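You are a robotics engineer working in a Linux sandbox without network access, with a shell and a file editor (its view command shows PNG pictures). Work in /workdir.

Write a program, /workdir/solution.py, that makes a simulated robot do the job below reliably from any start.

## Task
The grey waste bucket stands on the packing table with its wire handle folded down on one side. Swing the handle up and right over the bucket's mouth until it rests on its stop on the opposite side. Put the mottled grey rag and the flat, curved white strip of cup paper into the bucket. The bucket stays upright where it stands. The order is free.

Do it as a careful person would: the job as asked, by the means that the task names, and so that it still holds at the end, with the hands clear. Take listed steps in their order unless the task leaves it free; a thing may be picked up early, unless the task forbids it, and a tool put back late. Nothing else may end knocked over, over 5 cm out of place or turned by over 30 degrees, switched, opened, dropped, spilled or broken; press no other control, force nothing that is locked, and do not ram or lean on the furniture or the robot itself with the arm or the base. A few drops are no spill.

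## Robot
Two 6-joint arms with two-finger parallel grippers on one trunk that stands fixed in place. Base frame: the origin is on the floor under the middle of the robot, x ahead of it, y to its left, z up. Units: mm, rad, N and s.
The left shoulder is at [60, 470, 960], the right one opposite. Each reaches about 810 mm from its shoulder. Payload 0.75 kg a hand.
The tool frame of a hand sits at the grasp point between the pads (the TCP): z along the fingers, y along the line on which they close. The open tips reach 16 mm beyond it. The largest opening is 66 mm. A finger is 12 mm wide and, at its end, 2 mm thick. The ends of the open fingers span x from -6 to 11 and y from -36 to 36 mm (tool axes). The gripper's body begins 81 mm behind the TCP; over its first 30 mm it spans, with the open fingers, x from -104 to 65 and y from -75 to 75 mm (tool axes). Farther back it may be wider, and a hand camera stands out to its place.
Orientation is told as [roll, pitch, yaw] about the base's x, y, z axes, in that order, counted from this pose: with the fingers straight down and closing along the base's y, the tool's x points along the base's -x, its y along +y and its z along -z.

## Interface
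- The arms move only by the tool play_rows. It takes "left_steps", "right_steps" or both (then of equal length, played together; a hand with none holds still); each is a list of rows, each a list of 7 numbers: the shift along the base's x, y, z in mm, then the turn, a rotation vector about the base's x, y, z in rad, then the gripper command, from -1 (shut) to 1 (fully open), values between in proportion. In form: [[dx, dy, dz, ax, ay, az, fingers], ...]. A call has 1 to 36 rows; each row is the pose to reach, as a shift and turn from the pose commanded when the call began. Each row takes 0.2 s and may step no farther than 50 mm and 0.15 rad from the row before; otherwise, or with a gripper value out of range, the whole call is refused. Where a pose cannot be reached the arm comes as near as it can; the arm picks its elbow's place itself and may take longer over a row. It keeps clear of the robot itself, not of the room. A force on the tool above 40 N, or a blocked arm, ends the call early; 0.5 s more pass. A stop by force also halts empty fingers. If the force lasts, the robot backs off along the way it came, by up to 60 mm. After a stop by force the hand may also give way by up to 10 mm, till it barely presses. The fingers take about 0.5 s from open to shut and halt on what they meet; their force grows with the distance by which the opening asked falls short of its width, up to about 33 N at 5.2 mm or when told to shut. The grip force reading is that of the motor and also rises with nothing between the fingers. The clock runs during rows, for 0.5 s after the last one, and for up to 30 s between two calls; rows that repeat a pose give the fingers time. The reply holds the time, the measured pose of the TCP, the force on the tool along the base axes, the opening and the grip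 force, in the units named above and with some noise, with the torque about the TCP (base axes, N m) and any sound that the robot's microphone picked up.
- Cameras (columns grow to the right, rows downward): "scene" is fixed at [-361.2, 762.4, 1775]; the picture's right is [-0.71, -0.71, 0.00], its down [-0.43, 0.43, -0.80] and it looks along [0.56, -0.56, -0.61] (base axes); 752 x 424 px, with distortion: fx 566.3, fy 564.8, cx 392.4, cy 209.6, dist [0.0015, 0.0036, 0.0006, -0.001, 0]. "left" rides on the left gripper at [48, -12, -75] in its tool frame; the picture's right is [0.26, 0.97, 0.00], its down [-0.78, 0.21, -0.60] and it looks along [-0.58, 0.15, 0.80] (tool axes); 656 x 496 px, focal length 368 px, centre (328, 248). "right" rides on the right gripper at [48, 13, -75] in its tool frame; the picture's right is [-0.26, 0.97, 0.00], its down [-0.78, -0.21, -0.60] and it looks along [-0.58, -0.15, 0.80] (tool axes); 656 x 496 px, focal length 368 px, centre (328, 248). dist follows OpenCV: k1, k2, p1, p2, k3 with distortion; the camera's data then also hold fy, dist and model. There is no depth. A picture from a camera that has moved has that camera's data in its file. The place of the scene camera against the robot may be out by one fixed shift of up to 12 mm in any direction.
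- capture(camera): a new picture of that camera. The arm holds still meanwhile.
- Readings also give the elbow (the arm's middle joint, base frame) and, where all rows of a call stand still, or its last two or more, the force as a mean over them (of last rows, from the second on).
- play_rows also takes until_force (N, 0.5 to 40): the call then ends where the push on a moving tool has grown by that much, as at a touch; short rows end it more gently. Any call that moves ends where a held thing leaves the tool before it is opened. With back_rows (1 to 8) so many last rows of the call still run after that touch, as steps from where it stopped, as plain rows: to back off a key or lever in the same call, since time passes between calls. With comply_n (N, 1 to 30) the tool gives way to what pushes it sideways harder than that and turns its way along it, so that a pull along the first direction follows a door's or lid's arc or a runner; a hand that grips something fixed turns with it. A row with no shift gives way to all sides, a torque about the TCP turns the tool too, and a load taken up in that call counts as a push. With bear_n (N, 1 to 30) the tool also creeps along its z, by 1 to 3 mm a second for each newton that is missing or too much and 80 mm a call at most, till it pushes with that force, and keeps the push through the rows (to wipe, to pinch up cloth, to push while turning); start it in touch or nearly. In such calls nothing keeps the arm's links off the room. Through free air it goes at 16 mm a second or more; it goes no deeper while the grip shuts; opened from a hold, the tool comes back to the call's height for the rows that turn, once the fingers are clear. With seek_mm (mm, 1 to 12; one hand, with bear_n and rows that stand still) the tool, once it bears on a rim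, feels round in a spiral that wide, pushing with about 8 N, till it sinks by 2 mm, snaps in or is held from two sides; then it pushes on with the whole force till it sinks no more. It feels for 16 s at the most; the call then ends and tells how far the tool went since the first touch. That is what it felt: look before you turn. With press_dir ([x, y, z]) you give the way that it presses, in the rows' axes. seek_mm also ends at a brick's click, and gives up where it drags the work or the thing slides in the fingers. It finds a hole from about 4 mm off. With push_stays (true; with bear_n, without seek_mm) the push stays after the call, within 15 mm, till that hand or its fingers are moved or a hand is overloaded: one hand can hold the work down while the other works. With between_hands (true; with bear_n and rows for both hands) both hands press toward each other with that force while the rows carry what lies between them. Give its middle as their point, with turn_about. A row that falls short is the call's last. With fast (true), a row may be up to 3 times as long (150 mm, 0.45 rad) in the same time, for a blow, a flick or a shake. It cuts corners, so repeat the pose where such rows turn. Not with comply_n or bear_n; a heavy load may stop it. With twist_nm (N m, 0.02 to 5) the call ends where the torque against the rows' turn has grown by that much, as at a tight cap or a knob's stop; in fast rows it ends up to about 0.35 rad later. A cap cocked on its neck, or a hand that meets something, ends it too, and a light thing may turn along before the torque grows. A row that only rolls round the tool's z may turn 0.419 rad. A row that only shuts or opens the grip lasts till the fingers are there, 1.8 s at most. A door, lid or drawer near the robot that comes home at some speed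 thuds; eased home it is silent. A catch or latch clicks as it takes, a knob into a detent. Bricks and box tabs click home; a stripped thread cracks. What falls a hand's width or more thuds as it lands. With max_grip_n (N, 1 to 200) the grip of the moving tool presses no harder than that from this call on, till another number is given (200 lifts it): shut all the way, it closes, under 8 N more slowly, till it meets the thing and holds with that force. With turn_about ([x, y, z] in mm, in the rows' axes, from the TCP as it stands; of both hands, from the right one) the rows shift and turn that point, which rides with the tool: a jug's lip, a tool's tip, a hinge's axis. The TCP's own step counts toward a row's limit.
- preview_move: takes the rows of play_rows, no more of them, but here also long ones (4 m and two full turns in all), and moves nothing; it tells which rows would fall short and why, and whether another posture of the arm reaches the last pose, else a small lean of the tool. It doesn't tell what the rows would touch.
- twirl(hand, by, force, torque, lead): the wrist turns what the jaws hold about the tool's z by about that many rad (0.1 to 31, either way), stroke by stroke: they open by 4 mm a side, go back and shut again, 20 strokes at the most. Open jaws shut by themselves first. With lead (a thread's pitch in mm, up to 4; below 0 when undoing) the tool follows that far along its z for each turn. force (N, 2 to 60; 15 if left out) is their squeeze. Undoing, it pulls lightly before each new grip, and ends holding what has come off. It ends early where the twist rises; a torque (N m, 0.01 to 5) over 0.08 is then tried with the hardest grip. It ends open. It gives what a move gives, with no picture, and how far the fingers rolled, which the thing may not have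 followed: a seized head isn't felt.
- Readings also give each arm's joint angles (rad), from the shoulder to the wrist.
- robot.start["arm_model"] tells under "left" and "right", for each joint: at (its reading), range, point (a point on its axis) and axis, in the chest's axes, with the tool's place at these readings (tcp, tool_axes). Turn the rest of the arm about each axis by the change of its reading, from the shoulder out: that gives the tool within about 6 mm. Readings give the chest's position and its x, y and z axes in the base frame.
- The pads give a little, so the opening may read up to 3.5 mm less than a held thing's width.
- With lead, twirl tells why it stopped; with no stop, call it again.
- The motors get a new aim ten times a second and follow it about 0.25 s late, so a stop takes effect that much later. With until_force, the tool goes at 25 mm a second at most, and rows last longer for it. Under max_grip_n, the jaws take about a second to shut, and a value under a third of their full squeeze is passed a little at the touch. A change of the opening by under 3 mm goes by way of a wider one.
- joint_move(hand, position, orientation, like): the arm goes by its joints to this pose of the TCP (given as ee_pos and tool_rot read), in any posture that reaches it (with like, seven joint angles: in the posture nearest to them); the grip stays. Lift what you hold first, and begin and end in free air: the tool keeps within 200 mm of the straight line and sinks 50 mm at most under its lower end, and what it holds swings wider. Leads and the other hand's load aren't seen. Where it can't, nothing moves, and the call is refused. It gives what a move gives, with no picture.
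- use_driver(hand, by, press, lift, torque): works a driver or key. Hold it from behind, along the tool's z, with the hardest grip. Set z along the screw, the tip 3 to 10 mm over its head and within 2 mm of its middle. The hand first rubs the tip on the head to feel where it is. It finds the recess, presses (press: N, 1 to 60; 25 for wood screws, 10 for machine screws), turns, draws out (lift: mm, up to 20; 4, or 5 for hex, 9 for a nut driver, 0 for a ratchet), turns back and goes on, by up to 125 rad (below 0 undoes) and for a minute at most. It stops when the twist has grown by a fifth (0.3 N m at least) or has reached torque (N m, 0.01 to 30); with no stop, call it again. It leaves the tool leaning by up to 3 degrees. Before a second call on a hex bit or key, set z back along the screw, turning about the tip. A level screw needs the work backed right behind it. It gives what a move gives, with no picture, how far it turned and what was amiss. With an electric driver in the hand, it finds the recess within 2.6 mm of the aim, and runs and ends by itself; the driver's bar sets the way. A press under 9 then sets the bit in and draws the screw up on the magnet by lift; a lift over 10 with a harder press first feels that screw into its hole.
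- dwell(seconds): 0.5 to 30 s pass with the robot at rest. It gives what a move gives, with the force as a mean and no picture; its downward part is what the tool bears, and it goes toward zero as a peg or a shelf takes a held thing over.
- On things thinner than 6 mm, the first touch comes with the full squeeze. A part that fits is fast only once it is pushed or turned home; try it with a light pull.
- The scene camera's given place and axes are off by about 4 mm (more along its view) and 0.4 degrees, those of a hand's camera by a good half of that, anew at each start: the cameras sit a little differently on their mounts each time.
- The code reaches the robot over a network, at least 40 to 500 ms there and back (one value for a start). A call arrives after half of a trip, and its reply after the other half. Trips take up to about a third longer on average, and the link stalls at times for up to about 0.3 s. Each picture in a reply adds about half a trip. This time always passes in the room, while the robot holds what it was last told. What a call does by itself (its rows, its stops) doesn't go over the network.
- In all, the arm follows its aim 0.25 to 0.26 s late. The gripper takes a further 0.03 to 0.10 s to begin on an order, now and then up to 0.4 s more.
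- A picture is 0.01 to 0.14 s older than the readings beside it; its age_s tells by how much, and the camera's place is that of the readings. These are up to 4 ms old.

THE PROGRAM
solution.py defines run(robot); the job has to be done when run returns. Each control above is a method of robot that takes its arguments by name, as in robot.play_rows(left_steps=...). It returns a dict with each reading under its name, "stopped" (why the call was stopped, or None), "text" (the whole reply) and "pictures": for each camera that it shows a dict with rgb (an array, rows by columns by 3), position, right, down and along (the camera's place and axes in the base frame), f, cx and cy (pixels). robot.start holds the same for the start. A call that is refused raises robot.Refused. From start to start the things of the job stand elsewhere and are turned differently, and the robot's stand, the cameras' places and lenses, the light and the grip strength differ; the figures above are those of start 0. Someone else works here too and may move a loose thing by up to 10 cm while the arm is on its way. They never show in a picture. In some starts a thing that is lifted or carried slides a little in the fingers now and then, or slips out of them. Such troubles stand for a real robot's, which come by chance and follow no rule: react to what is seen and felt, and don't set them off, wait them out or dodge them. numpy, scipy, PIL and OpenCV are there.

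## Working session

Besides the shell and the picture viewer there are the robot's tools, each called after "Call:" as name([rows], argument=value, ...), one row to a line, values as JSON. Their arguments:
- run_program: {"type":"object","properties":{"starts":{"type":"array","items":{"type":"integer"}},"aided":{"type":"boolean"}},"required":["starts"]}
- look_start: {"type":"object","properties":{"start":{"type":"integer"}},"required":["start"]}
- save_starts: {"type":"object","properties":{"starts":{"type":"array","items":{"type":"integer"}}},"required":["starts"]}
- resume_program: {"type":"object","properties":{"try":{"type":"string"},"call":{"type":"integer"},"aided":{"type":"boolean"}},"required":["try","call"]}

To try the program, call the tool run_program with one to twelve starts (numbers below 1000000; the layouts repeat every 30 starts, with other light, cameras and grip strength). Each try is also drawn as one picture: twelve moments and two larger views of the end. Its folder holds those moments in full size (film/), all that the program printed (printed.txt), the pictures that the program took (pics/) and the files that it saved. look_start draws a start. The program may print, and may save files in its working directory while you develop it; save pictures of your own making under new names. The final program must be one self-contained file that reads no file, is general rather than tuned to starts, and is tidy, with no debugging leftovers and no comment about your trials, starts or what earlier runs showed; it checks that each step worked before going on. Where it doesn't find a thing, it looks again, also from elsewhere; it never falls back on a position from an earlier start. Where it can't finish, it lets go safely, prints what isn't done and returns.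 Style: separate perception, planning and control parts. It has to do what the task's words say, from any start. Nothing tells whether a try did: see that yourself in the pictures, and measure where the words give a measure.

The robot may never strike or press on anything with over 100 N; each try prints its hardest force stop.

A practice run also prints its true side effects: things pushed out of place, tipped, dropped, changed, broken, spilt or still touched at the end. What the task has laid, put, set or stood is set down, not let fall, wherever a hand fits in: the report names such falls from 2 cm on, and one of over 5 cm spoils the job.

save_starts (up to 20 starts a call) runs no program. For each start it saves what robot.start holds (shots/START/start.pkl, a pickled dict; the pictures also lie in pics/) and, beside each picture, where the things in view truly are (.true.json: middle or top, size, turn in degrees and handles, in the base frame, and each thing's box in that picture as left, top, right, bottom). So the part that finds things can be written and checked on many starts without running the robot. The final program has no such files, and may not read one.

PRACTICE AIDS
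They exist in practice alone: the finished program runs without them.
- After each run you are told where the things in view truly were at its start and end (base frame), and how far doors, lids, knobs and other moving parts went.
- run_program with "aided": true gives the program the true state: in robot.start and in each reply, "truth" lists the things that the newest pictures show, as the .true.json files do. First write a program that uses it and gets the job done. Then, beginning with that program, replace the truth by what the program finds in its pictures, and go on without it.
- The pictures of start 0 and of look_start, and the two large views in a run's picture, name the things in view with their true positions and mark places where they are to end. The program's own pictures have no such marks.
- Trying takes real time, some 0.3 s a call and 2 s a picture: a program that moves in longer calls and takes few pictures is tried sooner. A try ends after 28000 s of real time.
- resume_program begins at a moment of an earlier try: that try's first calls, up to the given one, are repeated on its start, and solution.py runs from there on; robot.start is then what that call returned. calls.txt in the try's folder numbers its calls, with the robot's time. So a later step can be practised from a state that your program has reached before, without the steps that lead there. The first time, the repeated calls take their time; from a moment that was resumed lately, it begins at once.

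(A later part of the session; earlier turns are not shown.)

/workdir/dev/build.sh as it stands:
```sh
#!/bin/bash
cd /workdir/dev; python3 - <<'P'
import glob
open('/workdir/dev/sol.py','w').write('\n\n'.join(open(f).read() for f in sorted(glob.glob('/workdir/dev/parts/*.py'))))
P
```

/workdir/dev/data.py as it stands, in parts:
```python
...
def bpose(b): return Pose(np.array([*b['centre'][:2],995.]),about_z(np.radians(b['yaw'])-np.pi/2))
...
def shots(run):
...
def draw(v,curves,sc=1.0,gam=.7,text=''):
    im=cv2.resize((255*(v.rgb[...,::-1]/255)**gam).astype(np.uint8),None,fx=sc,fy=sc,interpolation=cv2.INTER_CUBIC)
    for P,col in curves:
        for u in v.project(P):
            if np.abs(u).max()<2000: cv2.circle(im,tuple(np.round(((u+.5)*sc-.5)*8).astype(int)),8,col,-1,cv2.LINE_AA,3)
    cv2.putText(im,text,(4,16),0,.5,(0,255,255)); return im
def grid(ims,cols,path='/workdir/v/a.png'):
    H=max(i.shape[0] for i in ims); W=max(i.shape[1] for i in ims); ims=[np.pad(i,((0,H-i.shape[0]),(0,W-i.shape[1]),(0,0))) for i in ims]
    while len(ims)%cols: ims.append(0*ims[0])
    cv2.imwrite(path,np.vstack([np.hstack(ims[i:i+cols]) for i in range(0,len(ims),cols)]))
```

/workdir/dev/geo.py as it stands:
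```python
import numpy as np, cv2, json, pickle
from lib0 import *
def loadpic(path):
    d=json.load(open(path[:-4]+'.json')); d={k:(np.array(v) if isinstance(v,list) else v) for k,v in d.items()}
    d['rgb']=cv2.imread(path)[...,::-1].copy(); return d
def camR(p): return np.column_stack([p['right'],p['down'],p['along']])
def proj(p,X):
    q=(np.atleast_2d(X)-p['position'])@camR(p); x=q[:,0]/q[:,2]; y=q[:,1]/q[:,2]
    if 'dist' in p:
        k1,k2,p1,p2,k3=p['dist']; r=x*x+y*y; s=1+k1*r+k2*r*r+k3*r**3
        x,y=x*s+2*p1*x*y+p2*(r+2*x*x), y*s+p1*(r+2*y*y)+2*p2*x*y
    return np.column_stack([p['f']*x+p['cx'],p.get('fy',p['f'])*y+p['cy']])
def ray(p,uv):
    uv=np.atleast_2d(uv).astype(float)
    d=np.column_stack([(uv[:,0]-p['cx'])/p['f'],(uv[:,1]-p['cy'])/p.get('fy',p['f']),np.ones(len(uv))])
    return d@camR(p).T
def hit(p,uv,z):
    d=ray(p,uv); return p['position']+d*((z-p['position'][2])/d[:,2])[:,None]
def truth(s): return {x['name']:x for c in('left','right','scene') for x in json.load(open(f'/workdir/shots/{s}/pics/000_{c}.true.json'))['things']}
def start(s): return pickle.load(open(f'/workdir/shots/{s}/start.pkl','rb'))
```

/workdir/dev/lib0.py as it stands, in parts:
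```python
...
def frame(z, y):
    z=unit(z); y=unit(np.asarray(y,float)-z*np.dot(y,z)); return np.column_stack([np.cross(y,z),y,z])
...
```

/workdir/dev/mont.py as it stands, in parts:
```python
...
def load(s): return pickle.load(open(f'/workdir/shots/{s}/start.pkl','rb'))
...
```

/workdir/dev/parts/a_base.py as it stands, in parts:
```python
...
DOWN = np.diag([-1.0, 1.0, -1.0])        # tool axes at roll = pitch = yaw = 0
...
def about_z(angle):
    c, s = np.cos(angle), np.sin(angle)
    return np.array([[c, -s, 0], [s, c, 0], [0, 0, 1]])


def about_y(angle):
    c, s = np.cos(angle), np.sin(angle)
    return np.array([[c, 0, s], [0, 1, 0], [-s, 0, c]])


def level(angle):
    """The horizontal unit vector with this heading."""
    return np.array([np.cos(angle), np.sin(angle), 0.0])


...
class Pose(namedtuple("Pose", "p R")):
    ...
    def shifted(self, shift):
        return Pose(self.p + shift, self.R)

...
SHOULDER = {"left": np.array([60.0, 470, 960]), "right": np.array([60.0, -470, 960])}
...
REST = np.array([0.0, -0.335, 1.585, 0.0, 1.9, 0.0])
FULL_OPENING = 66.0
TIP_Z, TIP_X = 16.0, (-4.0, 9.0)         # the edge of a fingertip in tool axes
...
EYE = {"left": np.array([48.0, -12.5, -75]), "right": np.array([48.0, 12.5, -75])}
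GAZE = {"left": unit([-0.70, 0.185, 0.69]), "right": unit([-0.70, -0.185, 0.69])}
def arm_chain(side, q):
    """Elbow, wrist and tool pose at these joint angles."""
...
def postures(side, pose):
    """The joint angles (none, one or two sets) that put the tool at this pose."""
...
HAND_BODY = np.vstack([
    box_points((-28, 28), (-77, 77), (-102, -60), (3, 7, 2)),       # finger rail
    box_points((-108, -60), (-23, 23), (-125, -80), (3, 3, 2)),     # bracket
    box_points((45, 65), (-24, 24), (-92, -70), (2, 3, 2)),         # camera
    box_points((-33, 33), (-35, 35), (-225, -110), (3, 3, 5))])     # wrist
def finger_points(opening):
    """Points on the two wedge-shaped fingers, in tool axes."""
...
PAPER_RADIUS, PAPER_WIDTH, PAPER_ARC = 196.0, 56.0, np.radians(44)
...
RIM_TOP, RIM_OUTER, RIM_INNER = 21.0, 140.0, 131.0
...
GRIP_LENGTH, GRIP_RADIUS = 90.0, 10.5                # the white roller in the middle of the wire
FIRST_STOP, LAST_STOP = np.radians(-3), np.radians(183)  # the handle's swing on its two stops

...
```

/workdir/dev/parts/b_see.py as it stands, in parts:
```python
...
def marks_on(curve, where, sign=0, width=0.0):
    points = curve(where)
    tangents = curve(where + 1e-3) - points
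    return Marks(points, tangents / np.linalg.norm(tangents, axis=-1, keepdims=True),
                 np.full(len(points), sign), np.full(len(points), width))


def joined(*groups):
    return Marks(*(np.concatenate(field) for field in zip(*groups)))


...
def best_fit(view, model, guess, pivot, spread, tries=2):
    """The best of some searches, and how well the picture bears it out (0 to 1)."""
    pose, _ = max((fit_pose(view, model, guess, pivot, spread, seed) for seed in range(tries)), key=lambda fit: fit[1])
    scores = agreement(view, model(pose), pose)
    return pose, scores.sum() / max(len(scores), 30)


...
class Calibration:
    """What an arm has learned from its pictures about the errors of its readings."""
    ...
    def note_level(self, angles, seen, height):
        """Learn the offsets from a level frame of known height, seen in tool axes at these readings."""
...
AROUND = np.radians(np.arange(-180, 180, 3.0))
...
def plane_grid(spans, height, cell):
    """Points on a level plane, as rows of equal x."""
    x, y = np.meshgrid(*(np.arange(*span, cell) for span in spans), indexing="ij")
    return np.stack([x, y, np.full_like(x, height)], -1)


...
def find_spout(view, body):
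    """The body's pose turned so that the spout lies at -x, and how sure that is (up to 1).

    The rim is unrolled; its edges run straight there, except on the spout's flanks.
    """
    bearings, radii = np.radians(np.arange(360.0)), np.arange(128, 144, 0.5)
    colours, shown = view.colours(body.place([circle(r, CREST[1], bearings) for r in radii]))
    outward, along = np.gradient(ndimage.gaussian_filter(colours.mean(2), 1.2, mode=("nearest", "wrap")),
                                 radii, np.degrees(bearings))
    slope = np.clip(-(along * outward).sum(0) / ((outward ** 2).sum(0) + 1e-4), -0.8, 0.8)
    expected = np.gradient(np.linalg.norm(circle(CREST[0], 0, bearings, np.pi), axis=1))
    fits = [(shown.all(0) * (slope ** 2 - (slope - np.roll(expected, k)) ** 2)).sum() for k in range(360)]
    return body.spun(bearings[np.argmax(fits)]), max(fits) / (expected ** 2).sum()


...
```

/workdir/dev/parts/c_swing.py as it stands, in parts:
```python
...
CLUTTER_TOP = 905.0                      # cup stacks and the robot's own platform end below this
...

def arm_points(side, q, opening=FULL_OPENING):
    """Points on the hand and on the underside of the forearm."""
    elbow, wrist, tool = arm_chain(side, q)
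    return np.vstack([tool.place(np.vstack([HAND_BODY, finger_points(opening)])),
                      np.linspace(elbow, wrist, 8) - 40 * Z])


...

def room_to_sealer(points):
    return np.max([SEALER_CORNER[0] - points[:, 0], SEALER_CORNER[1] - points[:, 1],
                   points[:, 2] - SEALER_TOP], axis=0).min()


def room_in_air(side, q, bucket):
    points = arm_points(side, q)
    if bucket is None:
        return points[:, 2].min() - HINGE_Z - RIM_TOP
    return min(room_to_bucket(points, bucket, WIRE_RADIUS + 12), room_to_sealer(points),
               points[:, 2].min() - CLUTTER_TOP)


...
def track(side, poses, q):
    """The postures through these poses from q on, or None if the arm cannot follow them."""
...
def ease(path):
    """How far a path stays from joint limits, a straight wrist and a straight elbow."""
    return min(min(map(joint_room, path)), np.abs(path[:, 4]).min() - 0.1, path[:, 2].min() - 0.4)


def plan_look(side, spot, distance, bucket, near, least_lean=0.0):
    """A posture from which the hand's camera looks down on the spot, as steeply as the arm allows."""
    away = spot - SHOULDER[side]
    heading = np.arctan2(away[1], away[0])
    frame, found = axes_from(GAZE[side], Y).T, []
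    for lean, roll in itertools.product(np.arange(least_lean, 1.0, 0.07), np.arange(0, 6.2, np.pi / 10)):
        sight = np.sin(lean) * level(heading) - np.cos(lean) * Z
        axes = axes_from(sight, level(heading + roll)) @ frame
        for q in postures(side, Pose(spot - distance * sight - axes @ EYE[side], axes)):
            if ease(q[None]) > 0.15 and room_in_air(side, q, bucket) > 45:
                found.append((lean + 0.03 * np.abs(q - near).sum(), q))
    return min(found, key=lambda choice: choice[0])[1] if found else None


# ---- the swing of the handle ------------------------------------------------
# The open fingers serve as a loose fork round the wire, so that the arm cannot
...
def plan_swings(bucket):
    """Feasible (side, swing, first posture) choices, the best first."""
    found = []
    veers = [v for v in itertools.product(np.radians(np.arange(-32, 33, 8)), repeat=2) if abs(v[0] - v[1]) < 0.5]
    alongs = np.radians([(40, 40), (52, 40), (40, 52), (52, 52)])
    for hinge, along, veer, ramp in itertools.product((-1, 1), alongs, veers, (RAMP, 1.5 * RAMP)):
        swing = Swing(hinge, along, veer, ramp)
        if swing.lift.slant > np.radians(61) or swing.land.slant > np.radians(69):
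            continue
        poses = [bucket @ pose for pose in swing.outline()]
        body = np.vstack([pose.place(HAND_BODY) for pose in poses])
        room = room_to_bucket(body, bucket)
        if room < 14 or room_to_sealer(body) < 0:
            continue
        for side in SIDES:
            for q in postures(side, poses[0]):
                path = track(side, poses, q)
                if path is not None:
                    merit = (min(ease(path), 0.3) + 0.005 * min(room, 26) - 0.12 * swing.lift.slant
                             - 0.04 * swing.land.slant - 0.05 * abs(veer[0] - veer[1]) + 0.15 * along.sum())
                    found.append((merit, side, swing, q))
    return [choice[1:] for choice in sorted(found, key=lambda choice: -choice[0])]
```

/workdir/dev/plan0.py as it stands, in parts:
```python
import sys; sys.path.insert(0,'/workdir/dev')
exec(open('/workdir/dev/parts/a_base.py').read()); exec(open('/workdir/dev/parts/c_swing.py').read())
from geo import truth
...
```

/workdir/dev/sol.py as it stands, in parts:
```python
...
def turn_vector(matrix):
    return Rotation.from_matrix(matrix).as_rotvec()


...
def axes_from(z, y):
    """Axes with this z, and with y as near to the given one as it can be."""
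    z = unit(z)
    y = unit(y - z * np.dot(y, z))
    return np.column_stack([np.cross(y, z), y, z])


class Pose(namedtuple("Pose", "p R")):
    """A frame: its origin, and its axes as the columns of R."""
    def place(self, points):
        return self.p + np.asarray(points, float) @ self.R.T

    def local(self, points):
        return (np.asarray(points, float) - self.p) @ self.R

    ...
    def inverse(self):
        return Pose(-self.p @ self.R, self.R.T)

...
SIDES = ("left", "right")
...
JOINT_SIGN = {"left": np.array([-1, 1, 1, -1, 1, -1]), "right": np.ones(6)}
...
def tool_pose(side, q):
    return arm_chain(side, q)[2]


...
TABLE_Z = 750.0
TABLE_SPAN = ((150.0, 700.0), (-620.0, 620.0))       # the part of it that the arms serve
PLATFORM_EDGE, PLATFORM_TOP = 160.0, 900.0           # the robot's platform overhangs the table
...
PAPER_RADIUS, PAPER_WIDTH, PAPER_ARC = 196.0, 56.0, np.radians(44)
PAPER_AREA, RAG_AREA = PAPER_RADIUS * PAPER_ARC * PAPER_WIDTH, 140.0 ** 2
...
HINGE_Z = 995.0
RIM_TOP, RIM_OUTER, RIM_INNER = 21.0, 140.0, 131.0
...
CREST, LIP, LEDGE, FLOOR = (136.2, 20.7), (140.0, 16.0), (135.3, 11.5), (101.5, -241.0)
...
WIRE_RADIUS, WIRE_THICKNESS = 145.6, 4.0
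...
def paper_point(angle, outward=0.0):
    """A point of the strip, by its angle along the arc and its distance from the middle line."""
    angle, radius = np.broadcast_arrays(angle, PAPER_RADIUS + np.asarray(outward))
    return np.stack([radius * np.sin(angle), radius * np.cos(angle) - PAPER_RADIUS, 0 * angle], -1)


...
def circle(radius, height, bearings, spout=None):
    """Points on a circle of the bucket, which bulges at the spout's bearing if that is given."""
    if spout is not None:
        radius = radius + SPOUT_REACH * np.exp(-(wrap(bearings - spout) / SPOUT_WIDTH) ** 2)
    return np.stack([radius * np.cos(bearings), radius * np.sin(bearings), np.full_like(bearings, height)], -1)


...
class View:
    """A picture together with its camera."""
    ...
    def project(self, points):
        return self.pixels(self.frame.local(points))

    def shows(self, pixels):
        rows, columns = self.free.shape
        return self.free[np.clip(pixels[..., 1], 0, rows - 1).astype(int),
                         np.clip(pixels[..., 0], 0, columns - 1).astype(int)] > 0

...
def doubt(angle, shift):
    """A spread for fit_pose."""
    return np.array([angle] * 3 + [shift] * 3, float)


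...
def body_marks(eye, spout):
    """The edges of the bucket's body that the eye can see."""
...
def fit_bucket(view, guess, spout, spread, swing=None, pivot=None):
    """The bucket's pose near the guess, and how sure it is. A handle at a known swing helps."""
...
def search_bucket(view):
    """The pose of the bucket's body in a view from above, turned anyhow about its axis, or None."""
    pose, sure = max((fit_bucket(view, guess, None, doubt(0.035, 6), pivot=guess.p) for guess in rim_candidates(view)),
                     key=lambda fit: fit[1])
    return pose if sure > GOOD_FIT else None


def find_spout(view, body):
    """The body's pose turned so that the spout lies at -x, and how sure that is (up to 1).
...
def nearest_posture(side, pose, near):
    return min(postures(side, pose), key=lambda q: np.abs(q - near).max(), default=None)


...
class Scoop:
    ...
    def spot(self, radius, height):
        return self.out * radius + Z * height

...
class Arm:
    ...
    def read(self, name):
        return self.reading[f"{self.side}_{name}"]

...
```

```bash
cd /workdir/dev; cat > t13.py <<'P'
from data import *
ims=[]
for run,k in(('008_start44',1),('008_start46',0),('008_start35',0)):
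    d=[d for d in shots(run) if d['tag'] in('over0','over1')][k]
    v=View(d['pic'],d['side']); body=search_bucket(v); G,su=fit_bucket(v,d['B'],np.pi,doubt(.04,6),pivot=d['tool'].p)
    print(G.local(body.p),np.degrees((G.R.T@body.R)[:2,2]),su,find_spout(v,G)[1])
    im=draw(v,[(body.place(body_marks(body.local(v.frame.p),None).points),(0,0,255)),(G.place(body_marks(G.local(v.frame.p),np.pi).points),(0,255,0))],2)
    c=(v.project(G.p)*2).astype(int); ims.append(im[max(0,c[1]-300):c[1]+300,max(0,c[0]-300):c[0]+300])
grid(ims,3)
P
python3 t13.py
```

```text
[ 3.7  4.8 -5.1] [0.9 1.1] 0.8745438785215002 0.5936234867379966
[-0.6 -0.1  0.5] [-0.2 -0.1] 0.8099060967116377 -0.12082846355604211
[ 0.2 -0.3 -0.7] [ 0.1 -0.1] 0.8924580019539673 0.3717140629772479
```

View /workdir/v/a.png

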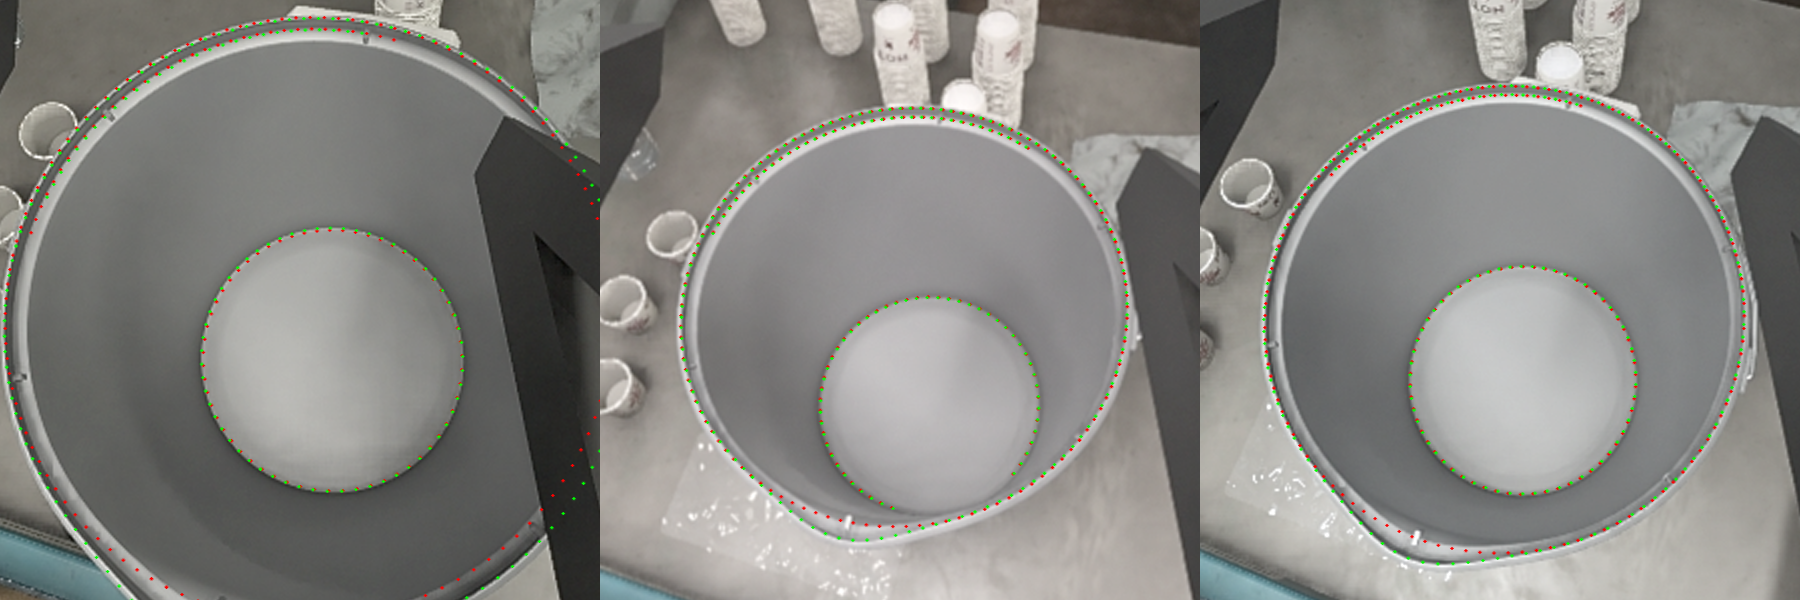

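```bash
cd /workdir/dev; cat > t14.py <<'P'
from data import *
import os
runs=sorted(r.split('/')[-1] for r in glob.glob('/workdir/runs/008*')); O=[]
for run in runs:
    for d in shots(run):
        if d['tag'] not in('over0','over1'): continue
        v=View(d['pic'],d['side']); body=search_bucket(v); G,_=fit_bucket(v,d['B'],np.pi,doubt(.04,6),pivot=d['tool'].p)
        vis=v.shows(v.project(G.place(circle(142,20,np.pi+np.radians(np.arange(-20,21)))))).mean()
        O.append((v,body,np.degrees(turn_vector(body.R.T@G.R)[2]),vis))
def curve(view,body,r0,r1,sg,order,eps):
    bearings, radii = np.radians(np.arange(360.0)), np.arange(r0, r1, 0.5)
    colours, shown = view.colours(body.place([circle(r, CREST[1], bearings) for r in radii]))
    outward, along = np.gradient(ndimage.gaussian_filter(colours.mean(2), sg, order=(order,0), mode=("nearest", "wrap")), radii, np.degrees(bearings))
    slope = np.clip(-(along * outward).sum(0) / ((outward ** 2).sum(0) + eps), -0.8, 0.8)
    expected = np.gradient(np.linalg.norm(circle(CREST[0], 0, bearings, np.pi), axis=1))
    return np.array([(shown.all(0) * (slope ** 2 - (slope - np.roll(expected, k)) ** 2)).sum() for k in range(360)])/(expected**2).sum()
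for par in itertools.product((126,130,),(144,147),((1.2,.7),(2,.7),(1.2,1.2)),(0,1),(1e-5,)):
    T=[];Fa=[];E=[]
    for v,body,y,vis in O:
        c=curve(v,body,*par); dd=np.abs((np.arange(360)-y+180)%360-180); Fa.append(c[dd>12].max())
        if vis>.85: T.append(c[dd<=5].max()); E.append(dd[np.argmax(c)])
    print(par,'true',np.round(np.percentile(T,[0,10,50]),2).tolist(),'false max %.2f'%max(Fa),'err',np.round(np.percentile(E,[50,90,100]),1).tolist())
P
python3 t14.py
```

```text
(126, 144, (1.2, 0.7), 0, 1e-05) true [-0.11, 0.38, 0.68] false max 0.15 err [0.3, 2.2, 7.5]
(126, 144, (1.2, 0.7), 1, 1e-05) true [0.18, 0.41, 0.7] false max 0.07 err [0.3, 2.0, 6.5]
(126, 144, (2, 0.7), 0, 1e-05) true [-0.21, 0.32, 0.67] false max 0.16 err [0.5, 2.2, 7.5]
(126, 144, (2, 0.7), 1, 1e-05) true [0.11, 0.44, 0.77] false max 0.28 err [0.3, 2.2, 6.5]
(126, 144, (1.2, 1.2), 0, 1e-05) true [-0.15, 0.35, 0.65] false max 0.14 err [0.4, 2.3, 7.5]
(126, 144, (1.2, 1.2), 1, 1e-05) true [0.14, 0.34, 0.65] false max 0.07 err [0.3, 2.0, 6.5]
(126, 147, (1.2, 0.7), 0, 1e-05) true [0.01, 0.51, 0.68] false max 0.31 err [0.4, 1.8, 7.5]
(126, 147, (1.2, 0.7), 1, 1e-05) true [0.28, 0.58, 0.78] false max 0.35 err [0.4, 2.2, 6.5]
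(126, 147, (2, 0.7), 0, 1e-05) true [-0.09, 0.42, 0.62] false max 0.28 err [0.4, 3.0, 100.4]
(126, 147, (2, 0.7), 1, 1e-05) true [0.21, 0.62, 0.81] false max 0.35 err [0.4, 2.0, 6.5]
(126, 147, (1.2, 1.2), 0, 1e-05) true [-0.03, 0.46, 0.63] false max 0.30 err [0.4, 1.8, 7.5]
(126, 147, (1.2, 1.2), 1, 1e-05) true [0.23, 0.53, 0.75] false max 0.32 err [0.4, 2.2, 6.5]
(130, 144, (1.2, 0.7), 0, 1e-05) true [0.09, 0.43, 0.82] false max 0.60 err [0.4, 2.1, 91.7]
(130, 144, (1.2, 0.7), 1, 1e-05) true [0.19, 0.43, 0.76] false max 0.12 err [0.3, 1.8, 6.5]
(130, 144, (2, 0.7), 0, 1e-05) true [0.01, 0.37, 0.82] false max 0.70 err [0.4, 2.1, 91.7]
(130, 144, (2, 0.7), 1, 1e-05) true [0.19, 0.48, 0.86] false max 0.35 err [0.3, 2.2, 6.5]
(130, 144, (1.2, 1.2), 0, 1e-05) true [0.05, 0.38, 0.79] false max 0.51 err [0.5, 2.3, 89.7]
(130, 144, (1.2, 1.2), 1, 1e-05) true [0.14, 0.37, 0.71] false max 0.12 err [0.4, 2.2, 6.5]
(130, 147, (1.2, 0.7), 0, 1e-05) true [0.22, 0.52, 0.78] false max 0.55 err [0.4, 1.5, 7.5]
(130, 147, (1.2, 0.7), 1, 1e-05) true [0.43, 0.57, 0.82] false max 0.35 err [0.4, 2.0, 6.5]
(130, 147, (2, 0.7), 0, 1e-05) true [0.13, 0.48, 0.77] false max 0.59 err [0.4, 1.7, 7.5]
(130, 147, (2, 0.7), 1, 1e-05) true [0.42, 0.61, 0.85] false max 0.48 err [0.4, 2.0, 6.5]
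(130, 147, (1.2, 1.2), 0, 1e-05) true [0.16, 0.48, 0.76] false max 0.42 err [0.3, 1.5, 7.5]
(130, 147, (1.2, 1.2), 1, 1e-05) true [0.36, 0.53, 0.77] false max 0.32 err [0.3, 2.0, 6.5]
```

```bash
cd /workdir/dev; python3 - <<'P'
b=open('parts/b_see.py').read()
b=b.replace('np.arange(128, 144, 0.5)','np.arange(126, 144, 0.5)')
b=b.replace('''    outward, along = np.gradient(ndimage.gaussian_filter(colours.mean(2), 1.2, mode=("nearest", "wrap")),
                                 radii, np.degrees(bearings))
''','''    edges = ndimage.gaussian_filter(colours.mean(2), (1.2, 0.7), order=(1, 0), mode=("nearest", "wrap"))
    outward, along = np.gradient(edges, radii, np.degrees(bearings))
''').replace('(outward ** 2).sum(0) + 1e-4','(outward ** 2).sum(0) + 1e-5')
b+='''

# ---- the rag and the paper --------------------------------------------------

CELL = 2.0


def disc(radius):
    size = 2 * int(radius / CELL) + 1
    return cv2.getStructuringElement(cv2.MORPH_ELLIPSE, (size, size))


def patches(mask, least_area):
    labels, count = ndimage.label(mask)
    sizes = np.bincount(labels.ravel(), minlength=count + 1) * CELL ** 2
    return [labels == k for k in np.argsort(-sizes) if k and sizes[k] >= least_area]


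def tints(colours):
    """How cyan and how green log colours are."""
    red, green, blue = np.moveaxis(colours, -1, 0)
    return np.stack([(green + blue) / 2 - red, green - (red + blue) / 2], -1)


class TableMap:
    """What a view shows of the table round a spot, as if from straight above."""

    def __init__(self, view, bucket, spot, bare_tint=None):
        self.view = view
        spans = [(max(low, middle - 320), min(high, middle + 320)) for (low, high), middle in zip(TABLE_SPAN, spot)]
        self.points = plane_grid(spans, TABLE_Z, CELL)
        colours, self.shown = view.colours(self.points)
        self.shown &= ~self.covered(view.frame.p, bucket)
        self.light = colours.mean(2)
        self.grain = np.abs(ndimage.gaussian_filter(self.light, 1.2) - ndimage.gaussian_filter(self.light, 4))
        tint = tints(ndimage.gaussian_filter(colours, (1.5, 1.5, 0)))
        if bare_tint is None:
            bare_tint = np.median(tint[self.shown], axis=0) if self.shown.any() else np.zeros(2)
        self.bare_tint, self.tint = bare_tint, tint - bare_tint
        lit = ndimage.gaussian_filter(np.where(self.shown, self.light, 0), 0.7)
        self.whiteness = cv2.morphologyEx(lit, cv2.MORPH_TOPHAT, disc(42)) * self.shown

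    def cells(self, points):
        """The (row, column) under each point, as floats."""
        return (np.asarray(points)[..., :2] - self.points[0, 0, :2]) / CELL

    def covered(self, eye, bucket):
        """The cells that the bucket or the platform hides from the eye."""
        def cast(points):
            return eye + (points - eye) * ((eye[2] - TABLE_Z) / np.maximum(eye[2] - points[..., 2:], 30))

        outline = bucket.place(np.vstack([circle(WIRE_RADIUS + 12, 0, AROUND), circle(RIM_OUTER, RIM_TOP, AROUND),
                                          circle(FLOOR[0] + 8, TABLE_Z - HINGE_Z, AROUND)]))
        mask = np.zeros(self.points.shape[:2], np.uint8)
        cv2.fillConvexPoly(mask, cv2.convexHull(self.cells(cast(outline))[:, ::-1].astype(np.int32)), 1)
        return (mask > 0) | (self.points[..., 0] < cast(np.array([PLATFORM_EDGE, 0, PLATFORM_TOP]))[0])

    def rag_coloured(self):
        cyan, green = np.moveaxis(self.tint, -1, 0)
        return self.shown & (cyan > 0.03) & (cyan < 0.14) & (cyan + 3 * green > 0.05)

    def clutter_distance(self, thing):
        """For each cell, how far away the nearest cup or tool is; the thing's own cells do not count."""
        other = (self.whiteness > 0.5) | (self.tint[..., 0] > 0.2)
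        other &= self.shown & ~cv2.dilate(thing.astype(np.uint8), disc(8)).astype(bool)
        other = cv2.morphologyEx(other.astype(np.uint8), cv2.MORPH_OPEN, disc(7))
        return np.minimum(cv2.distanceTransform(1 - other, cv2.DIST_L2, 5) * CELL, 500)


Lying = namedtuple("Lying", "table mask pose")       # a thing as it was found on the table


def find_rag(table):
    """The largest mottled, bluish patch, or None."""
    mask = cv2.morphologyEx(table.rag_coloured().astype(np.uint8), cv2.MORPH_CLOSE, disc(5))
    for patch in patches(cv2.morphologyEx(mask, cv2.MORPH_OPEN, disc(9)), 0.15 * RAG_AREA):
        inner = ndimage.binary_erosion(patch, iterations=3)
        if patch.sum() * CELL ** 2 < 1.6 * RAG_AREA and np.median(table.grain[inner]) > 0.018:
            return Lying(table, patch, Pose(table.points[patch].mean(0), np.eye(3)))
    return None


def recheck_rag(view, bucket, rag, spot):
    """The rag's pose if it still lies under the spot, else None."""
    table = TableMap(view, bucket, spot, rag.table.bare_tint)
    near = table.shown & (np.linalg.norm(table.points[..., :2] - spot[:2], axis=-1) < 28)
    return rag.pose if near.sum() < 40 or table.rag_coloured()[near].mean() > 0.45 else None


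def paper_marks():
    angles, across = np.linspace(-0.47, 0.47, 26) * PAPER_ARC, np.linspace(-0.4, 0.4, 10) * PAPER_WIDTH
    return joined(*(marks for sign in (-1, 1) for marks in (
        marks_on(lambda a: paper_point(a, sign * PAPER_WIDTH / 2), angles, sign),
        marks_on(lambda t: paper_point(sign * PAPER_ARC / 2, t), across, -sign))))


def fit_paper(view, guess, shift):
    """The pose of the flat strip near the guess, or None."""
    marks = paper_marks()
    pose, sure = best_fit(view, lambda _: marks, guess, guess.p, np.array([0.012, 0.012, 0.05, shift, shift, 4]))
    return Pose(pose.p, axes_from(Z, pose.R[:, 1])) if sure > 0.6 else None


def find_paper(table):
    """A smooth white patch with the outline of the strip, or None."""
    for threshold in (0.5, 0.35, 0.22):
        mask = cv2.morphologyEx((table.whiteness > threshold).astype(np.uint8), cv2.MORPH_OPEN, disc(7))
        for patch in patches(mask, 0.55 * PAPER_AREA):
            if patch.sum() * CELL ** 2 > 1.5 * PAPER_AREA:
                continue
            points = table.points[patch]
            middle = points.mean(0)
            along, across, _ = np.linalg.svd(points - middle, full_matrices=False)[2]
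            bow = np.polyfit((points - middle) @ along, (points - middle) @ across, 2)[0]
            axes = axes_from(Z, -np.sign(bow) * across)
            pose = fit_paper(table.view, Pose(middle + 3.5 * axes[:, 1], axes), 6)
            if pose is not None:
                return Lying(table, patch, pose)
    return None


def recheck_paper(view, bucket, paper, spot):
    """The strip's pose if it still lies about where it lay, else None."""
    return fit_paper(view, paper.pose, 9)
'''
open('parts/b_see.py','w').write(b)
P
./build.sh; cat > t15.py <<'P'
from data import *
import time
runs=sorted(r.split('/')[-1] for r in glob.glob('/workdir/runs/008*')); ims=[]
for run in runs:
    s=run[-2:]; D=shots(run); cal={h:Calibration(h) for h in SIDES}
    for d in D:
        if d['tag'][:4]=='over':
            v=View(d['pic'],d['side']); G,_=fit_bucket(v,d['B'],np.pi,doubt(.04,6),pivot=d['tool'].p); d['q']=None
    log={l['n']:l for l in pickle.load(open(f'/workdir/runs/{run}/log.pkl','rb'))}
    def view(d):
        h=d['side']; q=nearest_posture(h,d['tool'],np.delete(log[d['n']]['last'][h+'_joint angles'],2)*JOINT_SIGN[h]); v=View(d['pic'],h); T=tool_pose(h,q+cal[h].offsets); v.frame=T@(d['tool'].inverse()@v.frame); return v,q,T
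    for d in D:
        if d['tag']=='over0':
            v,q,T=view(d); G=search_bucket(v); cal[d['side']].note_level(q,T.inverse()@G,995)
    for h,find,other,re,name in(('left',find_paper,find_rag,recheck_paper,'paper cup blank'),('right',find_rag,find_paper,recheck_rag,'cotton rag')):
        d,n=[d for d in D if d['side']==h and d['tag'] in('survey','near')]; t=time.time(); B=D[-1]['B']
        tb=TableMap(view(d)[0],B,(320,240 if h=='left' else -240)); f=find(tb); c=np.array(D[-1]['truth'][name]['centre'])
        if f is None: s+=' | NONE'; continue
        r=re(view(n)[0],B,f,f.pose.p); s+=' | err %s area %d grain %.3f other %s re %s'%(f.pose.p-c,f.mask.sum()*4,np.median(tb.grain[ndimage.binary_erosion(f.mask,iterations=3)]),other(tb) is not None,None if r is None else r.p-c)
        cd=tb.clutter_distance(f.mask); im=np.dstack([(np.clip(np.exp(tb.light),0,255)*tb.shown).astype(np.uint8)]*3); im[cd==0]=(0,0,255); im[f.mask,1]=255; ims.append(im[::-1,::-1][::2,::2])
    print(s)
grid(ims,8)
P
python3 t15.py
```

```text
30 | err [-2.4 10.9  4. ] area 7808 grain 0.012 other False re [7.5 5.4 2.5] | err [-15.2 -16.3  -3. ] area 19520 grain 0.046 other False re [-15.2 -16.3  -3. ]
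35 | err [-10.2  -4.8   1.3] area 8048 grain 0.011 other False re [-14.1   3.8  -1.6] | err [-21.1 -19.3  -3. ] area 19488 grain 0.042 other False re [-21.1 -19.3  -3. ]
36 | err [ 1.6 -5.6  2.9] area 8124 grain 0.015 other False re [-4.5 -3.5  0.3] | err [-11.3 -19.6  -3. ] area 19800 grain 0.047 other False re [-11.3 -19.6  -3. ]
37 | err [  3.8 -24.    0.1] area 7892 grain 0.012 other False re [ -6.5 -22.8  -5. ] | err [ 4.   6.9 -3. ] area 19812 grain 0.045 other False re [ 4.   6.9 -3. ]
39 | err [-0.1 20.3  0.3] area 8180 grain 0.016 other False re [11.  12.5  1.7] | err [-7.  -1.9 -3. ] area 19276 grain 0.043 other False re [-7.  -1.9 -3. ]
41 | err [ 3.5 26.5  1.4] area 8168 grain 0.017 other False re [20.3 12.2  3.4] | err [ -3.  -21.8  -3. ] area 19976 grain 0.048 other False re [ -3.  -21.8  -3. ]
42 | err [ 1.7 12.2  4.1] area 8072 grain 0.015 other False re [10.5 10.4  1.1] | err [ -9.6 -16.8  -3. ] area 19536 grain 0.042 other False re [ -9.6 -16.8  -3. ]
43 | err [ 1.4 21.4  2.9] area 7440 grain 0.011 other False re [17.3 10.4  4.1] | err [-9.  10.5 -3. ] area 20436 grain 0.046 other False re [-9.  10.5 -3. ]
44 | err [-2.6 26.1 -0.1] area 8312 grain 0.018 other False re [ 5.2 16.4  0.7] | err [-10.3  12.5  -3. ] area 19888 grain 0.044 other False re [-10.3  12.5  -3. ]
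45 | err [  8.  -21.3   2.7] area 7880 grain 0.012 other False re [-10.   -9.5   2.7] | err [ -9.8 -14.   -3. ] area 19684 grain 0.040 other False re [ -9.8 -14.   -3. ]
46 | err [-1.4 34.5  1.8] area 7988 grain 0.010 other False re [18.5 10.   5.2] | err [13.6 13.5 -3. ] area 19012 grain 0.042 other False re [13.6 13.5 -3. ]
47 | err [3.3 3.9 3.9] area 7992 grain 0.014 other False re [3.6 4.4 1.2] | err [-12.8 -24.3  -3. ] area 19960 grain 0.041 other False re [-12.8 -24.3  -3. ]
```

View /workdir/v/a.png

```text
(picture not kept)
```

```bash
cd /workdir/dev; python3 - <<'P'
b=open('parts/b_see.py').read()
b=b.replace('''        lit = ndimage.gaussian_filter(np.where(self.shown, self.light, 0), 0.7)
        self.whiteness = cv2.morphologyEx(lit, cv2.MORPH_TOPHAT, disc(42)) * self.shown
''','''        smooth = ndimage.gaussian_filter(self.light, 0.7)
        darkest = cv2.erode(np.where(self.shown, smooth, 9), disc(42))
        self.whiteness = (smooth - cv2.dilate(darkest * self.shown, disc(42))) * self.shown
''').replace('return fit_paper(view, paper.pose, 9)','return fit_paper(view, paper.pose, 5) or fit_paper(view, paper.pose, 14)')
open('parts/b_see.py','w').write(b)

c=open('parts/c_swing.py').read()
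i=c.index('def arm_points'); j=c.index('def room_to_sealer')
c=c[:i]+'''def hand_points(opening=FULL_OPENING):
    return np.vstack([HAND_BODY, finger_points(opening)])


HAND = hand_points()


def arm_points(side, q):
    """Points on the hand and on the underside of the forearm."""
    elbow, wrist, tool = arm_chain(side, q)
    return np.vstack([tool.place(HAND), np.linspace(elbow, wrist, 8) - 40 * Z])


def room_to_bucket(points, bucket, top_radius=HANDLE_REACH):
    """How far the points stay from the bucket, taken as solid."""
    local = bucket.local(points)
    radius = np.interp(local[..., 2], (TABLE_Z - HINGE_Z, -50, -25), (FLOOR[0] + 2, RIM_INNER, top_radius))
    return np.maximum(np.hypot(local[..., 0], local[..., 1]) - radius, local[..., 2] - RIM_TOP).min(-1)


def room_to_wall(points, bucket):
    """How far the points stay from the hollow bucket's wall, floor and handle."""
    local = bucket.local(points)
    radius, height = np.hypot(local[:, 0], local[:, 1]), local[:, 2]
    inner = np.interp(height, (FLOOR[1], 0), (FLOOR[0], RIM_INNER - 4))
    return min(np.max([inner - radius, radius - HANDLE_REACH, height - RIM_TOP], axis=0).min(), height.min() - FLOOR[1])


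'''+c[j:]
c=c.replace('''def hand_points(opening=FULL_OPENING):
    return np.vstack([HAND_BODY, finger_points(opening)])


HAND = hand_points()
''','''HAND = np.vstack([HAND_BODY, finger_points(FULL_OPENING)])
''')
c=c.replace('room_to_bucket(points, bucket, WIRE_RADIUS + 12)','room_to_bucket(points, bucket)').replace('room = room_to_bucket(body, bucket)','room = room_to_bucket(body, bucket, RIM_OUTER)')
i=c.index('def plan_look'); j=c.index('# ---- the swing of the handle')
c=c[:i]+'''def plan_look(side, spot, distance, bucket, near, tried=()):
    """A posture from which the hand's camera looks steeply down on the spot, unlike those tried; or None."""
    away = spot - SHOULDER[side]
    heading = np.arctan2(away[1], away[0])
    frame, found = axes_from(GAZE[side], Y).T, []
    for lean, roll in itertools.product(np.arange(0, 0.85, 0.07), np.arange(0, 6.2, np.pi / 10)):
        sight = np.sin(lean) * level(heading) - np.cos(lean) * Z
        axes = axes_from(sight, level(heading + roll)) @ frame
        for q in postures(side, Pose(spot - distance * sight - axes @ EYE[side], axes)):
            if q[4] > 0 and ease(q[None]) > 0.15 and room_in_air(side, q, bucket) > 45:
                likeness = sum(max(0, 1.1 - np.abs(q - other).max()) for other in tried)
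                found.append((lean + 0.03 * np.abs(q - near).sum() + likeness, q))
    return min(found, key=lambda choice: choice[0])[1] if found else None


'''+c[j:]
c+='''

# ---- picking from the table -------------------------------------------------
# A hold is (spot on the table, heading of the line on which the fingers close, cost).

APPROACH = 185.0                         # the hand comes in and leaves along its fingers by this much


def rag_holds(rag):
    depth = cv2.distanceTransform(ndimage.binary_fill_holes(rag.mask).astype(np.uint8), cv2.DIST_L2, 5) * CELL
    spots = rag.table.points[::6, ::6][depth[::6, ::6] >= min(30, 0.6 * depth.max())]
    return [(spot, heading, 0.35 * np.linalg.norm(spot - rag.pose.p))
            for spot in spots for heading in np.arange(0, 6.2, np.pi / 8)]


def paper_holds(paper):
    """The fingers must close across the strip, where they catch its edges and fold it."""
    across = np.arctan2(paper.pose.R[1, 1], paper.pose.R[0, 1])
    return [(paper.pose.place(paper_point(angle)), across - angle + flip, 0.35 * PAPER_RADIUS * abs(angle))
            for angle in np.linspace(-0.24, 0.24, 9) for flip in (0, np.pi)]


def backed(pose, distance):
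    return pose.shifted(-distance * pose.R[:, 2])


def plan_pick(side, holds, lying, bucket):
    """The tool pose, tips on the table, that keeps farthest from all else; with the posture above it. Or None."""
    clutter = lying.table.clutter_distance(lying.mask)
    swept = np.vstack([HAND - [0, 0, back] for back in (0, 60, 120)])
    choices = []
    for (spot, heading, cost), tilt in itertools.product(holds, (0, -0.22, 0.22, -0.45, 0.45)):
        axes = about_z(heading - np.pi / 2) @ about_y(tilt) @ DOWN
        lowest = max(TIP_X, key=lambda x: -x * axes[2, 0]) if tilt else np.mean(TIP_X)
        pose = Pose(spot - axes @ [lowest, 0, TIP_Z], axes)
        points = pose.place(swept)
        low = points[points[:, 2] < CLUTTER_TOP + 15]
        room = min(ndimage.map_coordinates(clutter, lying.table.cells(low).T, order=0, mode="nearest").min(),
                   low[:, 0].min() - PLATFORM_EDGE, room_to_bucket(points, bucket), room_to_sealer(points) + 15)
        if room > 12:
            choices.append((min(room, 50) - cost - 45 * abs(tilt) + 3 * axes[1, 1], pose))
    for _, pose in sorted(choices, key=lambda choice: -choice[0]):
        for q in postures(side, backed(pose, APPROACH)):
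            path = track(side, [backed(pose, back) for back in (APPROACH, 90, 0)], q)
            if q[4] > 0 and path is not None and ease(path) > 0.12 and room_in_air(side, q, bucket) > 10:
                return pose, q
    return None


# ---- laying a thing into the bucket -----------------------------------------

def room_inside(side, q, bucket):
    elbow, wrist, tool = arm_chain(side, q)
    return min(room_to_wall(tool.place(HAND), bucket), room_to_wall(np.linspace(elbow, wrist, 12), bucket) - 38)


def plan_stow(side, bucket, near, hang, stray):
    """Tool poses from above the mouth down to the deepest safe one, with the first posture; or None.

    The thing hangs down by hang, and may be let go up to stray off the bucket's axis.
    """
    away = bucket.p - SHOULDER[side]
    heading = np.arctan2(away[1], away[0])
    entry_height, found = RIM_TOP + hang + 15, []
    for tilt, roll, short in itertools.product(np.arange(0, 1.1, 0.13), np.arange(-2.8, 2.9, 0.35),
                                               np.linspace(-0.6, 1, 5) * stray):
        axes = about_z(heading) @ about_y(-tilt) @ DOWN @ about_z(roll)
        if abs(axes[2, 1]) > 0.55:                       # the thing would stay on the lower finger
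            continue
        entry = Pose(bucket.p + entry_height * Z - max(short, 0.6 * stray) * level(heading), axes)
        q = nearest_posture(side, entry, near)
        if q is None or q[4] < 0 or ease(q[None]) < 0.1:
            continue
        poses, last = [entry], q
        for height in np.arange(RIM_TOP + 60, FLOOR[1] + 0.6 * hang, -12):
            pose = Pose(bucket.p + height * Z - short * level(heading), axes)
            last = nearest_posture(side, pose, last)
            if last is None or ease(last[None]) < 0.1 or room_inside(side, last, bucket) < 24:
                break
            poses.append(pose)
        if len(poses) > 1:
            found.append((poses[-1].p[2] + 0.3 * abs(short) + 25 * tilt + 4 * np.abs(q - near).sum(), poses, q))
    return min(found, key=lambda choice: choice[0])[1:] if found else None
'''
open('parts/c_swing.py','w').write(c)
a=open('parts/a_base.py').read()
a=a.replace('FIRST_STOP, LAST_STOP =','HANDLE_REACH = WIRE_RADIUS + GRIP_RADIUS\nFIRST_STOP, LAST_STOP =')
open('parts/a_base.py','w').write(a)
P
./build.sh; cat > t16.py <<'P'
from data import *
from geo import truth
import time
np.set_printoptions(precision=2)
for s in range(0,30):
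    B=bpose(truth(s)['waste bucket']); o='%2d %s'%(s,B.p[:2]); t=time.time()
    for side,hang,stray in(('right',130,70),('left',60,35)):
        r=plan_stow(side,B,REST,hang,stray)
        if r is None: o+=' | NONE'; continue
        P,q=r; o+=' | z %d off %d tilt %d q5 %.1f'%(P[-1].p[2],np.linalg.norm((P[-1].p-B.p)[:2]),np.degrees(np.arccos(-P[-1].R[2,2])),q[5])
    if s%2==0 or 'NONE' in o or B.p[0]>500: print(o,'%.1fs'%(time.time()-t))
P
python3 t16.py
```

```text
 0 [430. 113.] | z 1004 off 14 tilt 52 q5 0.0 | z 860 off 7 tilt 7 q5 0.0 0.8s
 2 [491. -23.] | z 956 off 41 tilt 44 q5 0.0 | z 992 off 20 tilt 44 q5 0.0 0.3s
 4 [470.  61.] | z 992 off 41 tilt 59 q5 0.0 | z 896 off 6 tilt 22 q5 0.0 0.4s
 6 [383.  24.] | z 920 off 14 tilt 29 q5 0.0 | z 884 off 7 tilt 14 q5 0.0 0.7s
 8 [453. -20.] | z 920 off 14 tilt 29 q5 0.0 | z 932 off 20 tilt 37 q5 0.0 0.4s
10 [508.  86.] | z 1016 off 13 tilt 59 q5 0.0 | z 908 off 21 tilt 29 q5 0.0 0.4s
12 [466.  91.] | z 1004 off 13 tilt 52 q5 0.0 | z 884 off 7 tilt 14 q5 0.0 0.5s
14 [484.  25.] | z 968 off 42 tilt 52 q5 0.0 | z 920 off 7 tilt 29 q5 0.0 0.3s
16 [462.  -6.] | z 956 off 42 tilt 44 q5 0.0 | z 932 off 20 tilt 37 q5 0.0 0.3s
18 [449.  61.] | z 968 off 41 tilt 52 q5 0.0 | z 884 off 6 tilt 14 q5 0.0 0.4s
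20 [435.   3.] | z 920 off 13 tilt 29 q5 0.0 | z 908 off 20 tilt 29 q5 0.0 0.5s
22 [413.  66.] | z 968 off 42 tilt 52 q5 0.0 | z 860 off 7 tilt 7 q5 0.0 0.7s
24 [544.  78.] | z 1064 off 14 tilt 59 q5 0.0 | z 932 off 20 tilt 37 q5 0.0 0.2s
26 [535.  44.] | z 1016 off 13 tilt 59 q5 0.0 | z 992 off 20 tilt 44 q5 0.0 0.2s
28 [414.  61.] | z 956 off 41 tilt 44 q5 0.0 | z 872 off 7 tilt 7 q5 0.0 0.6s
```

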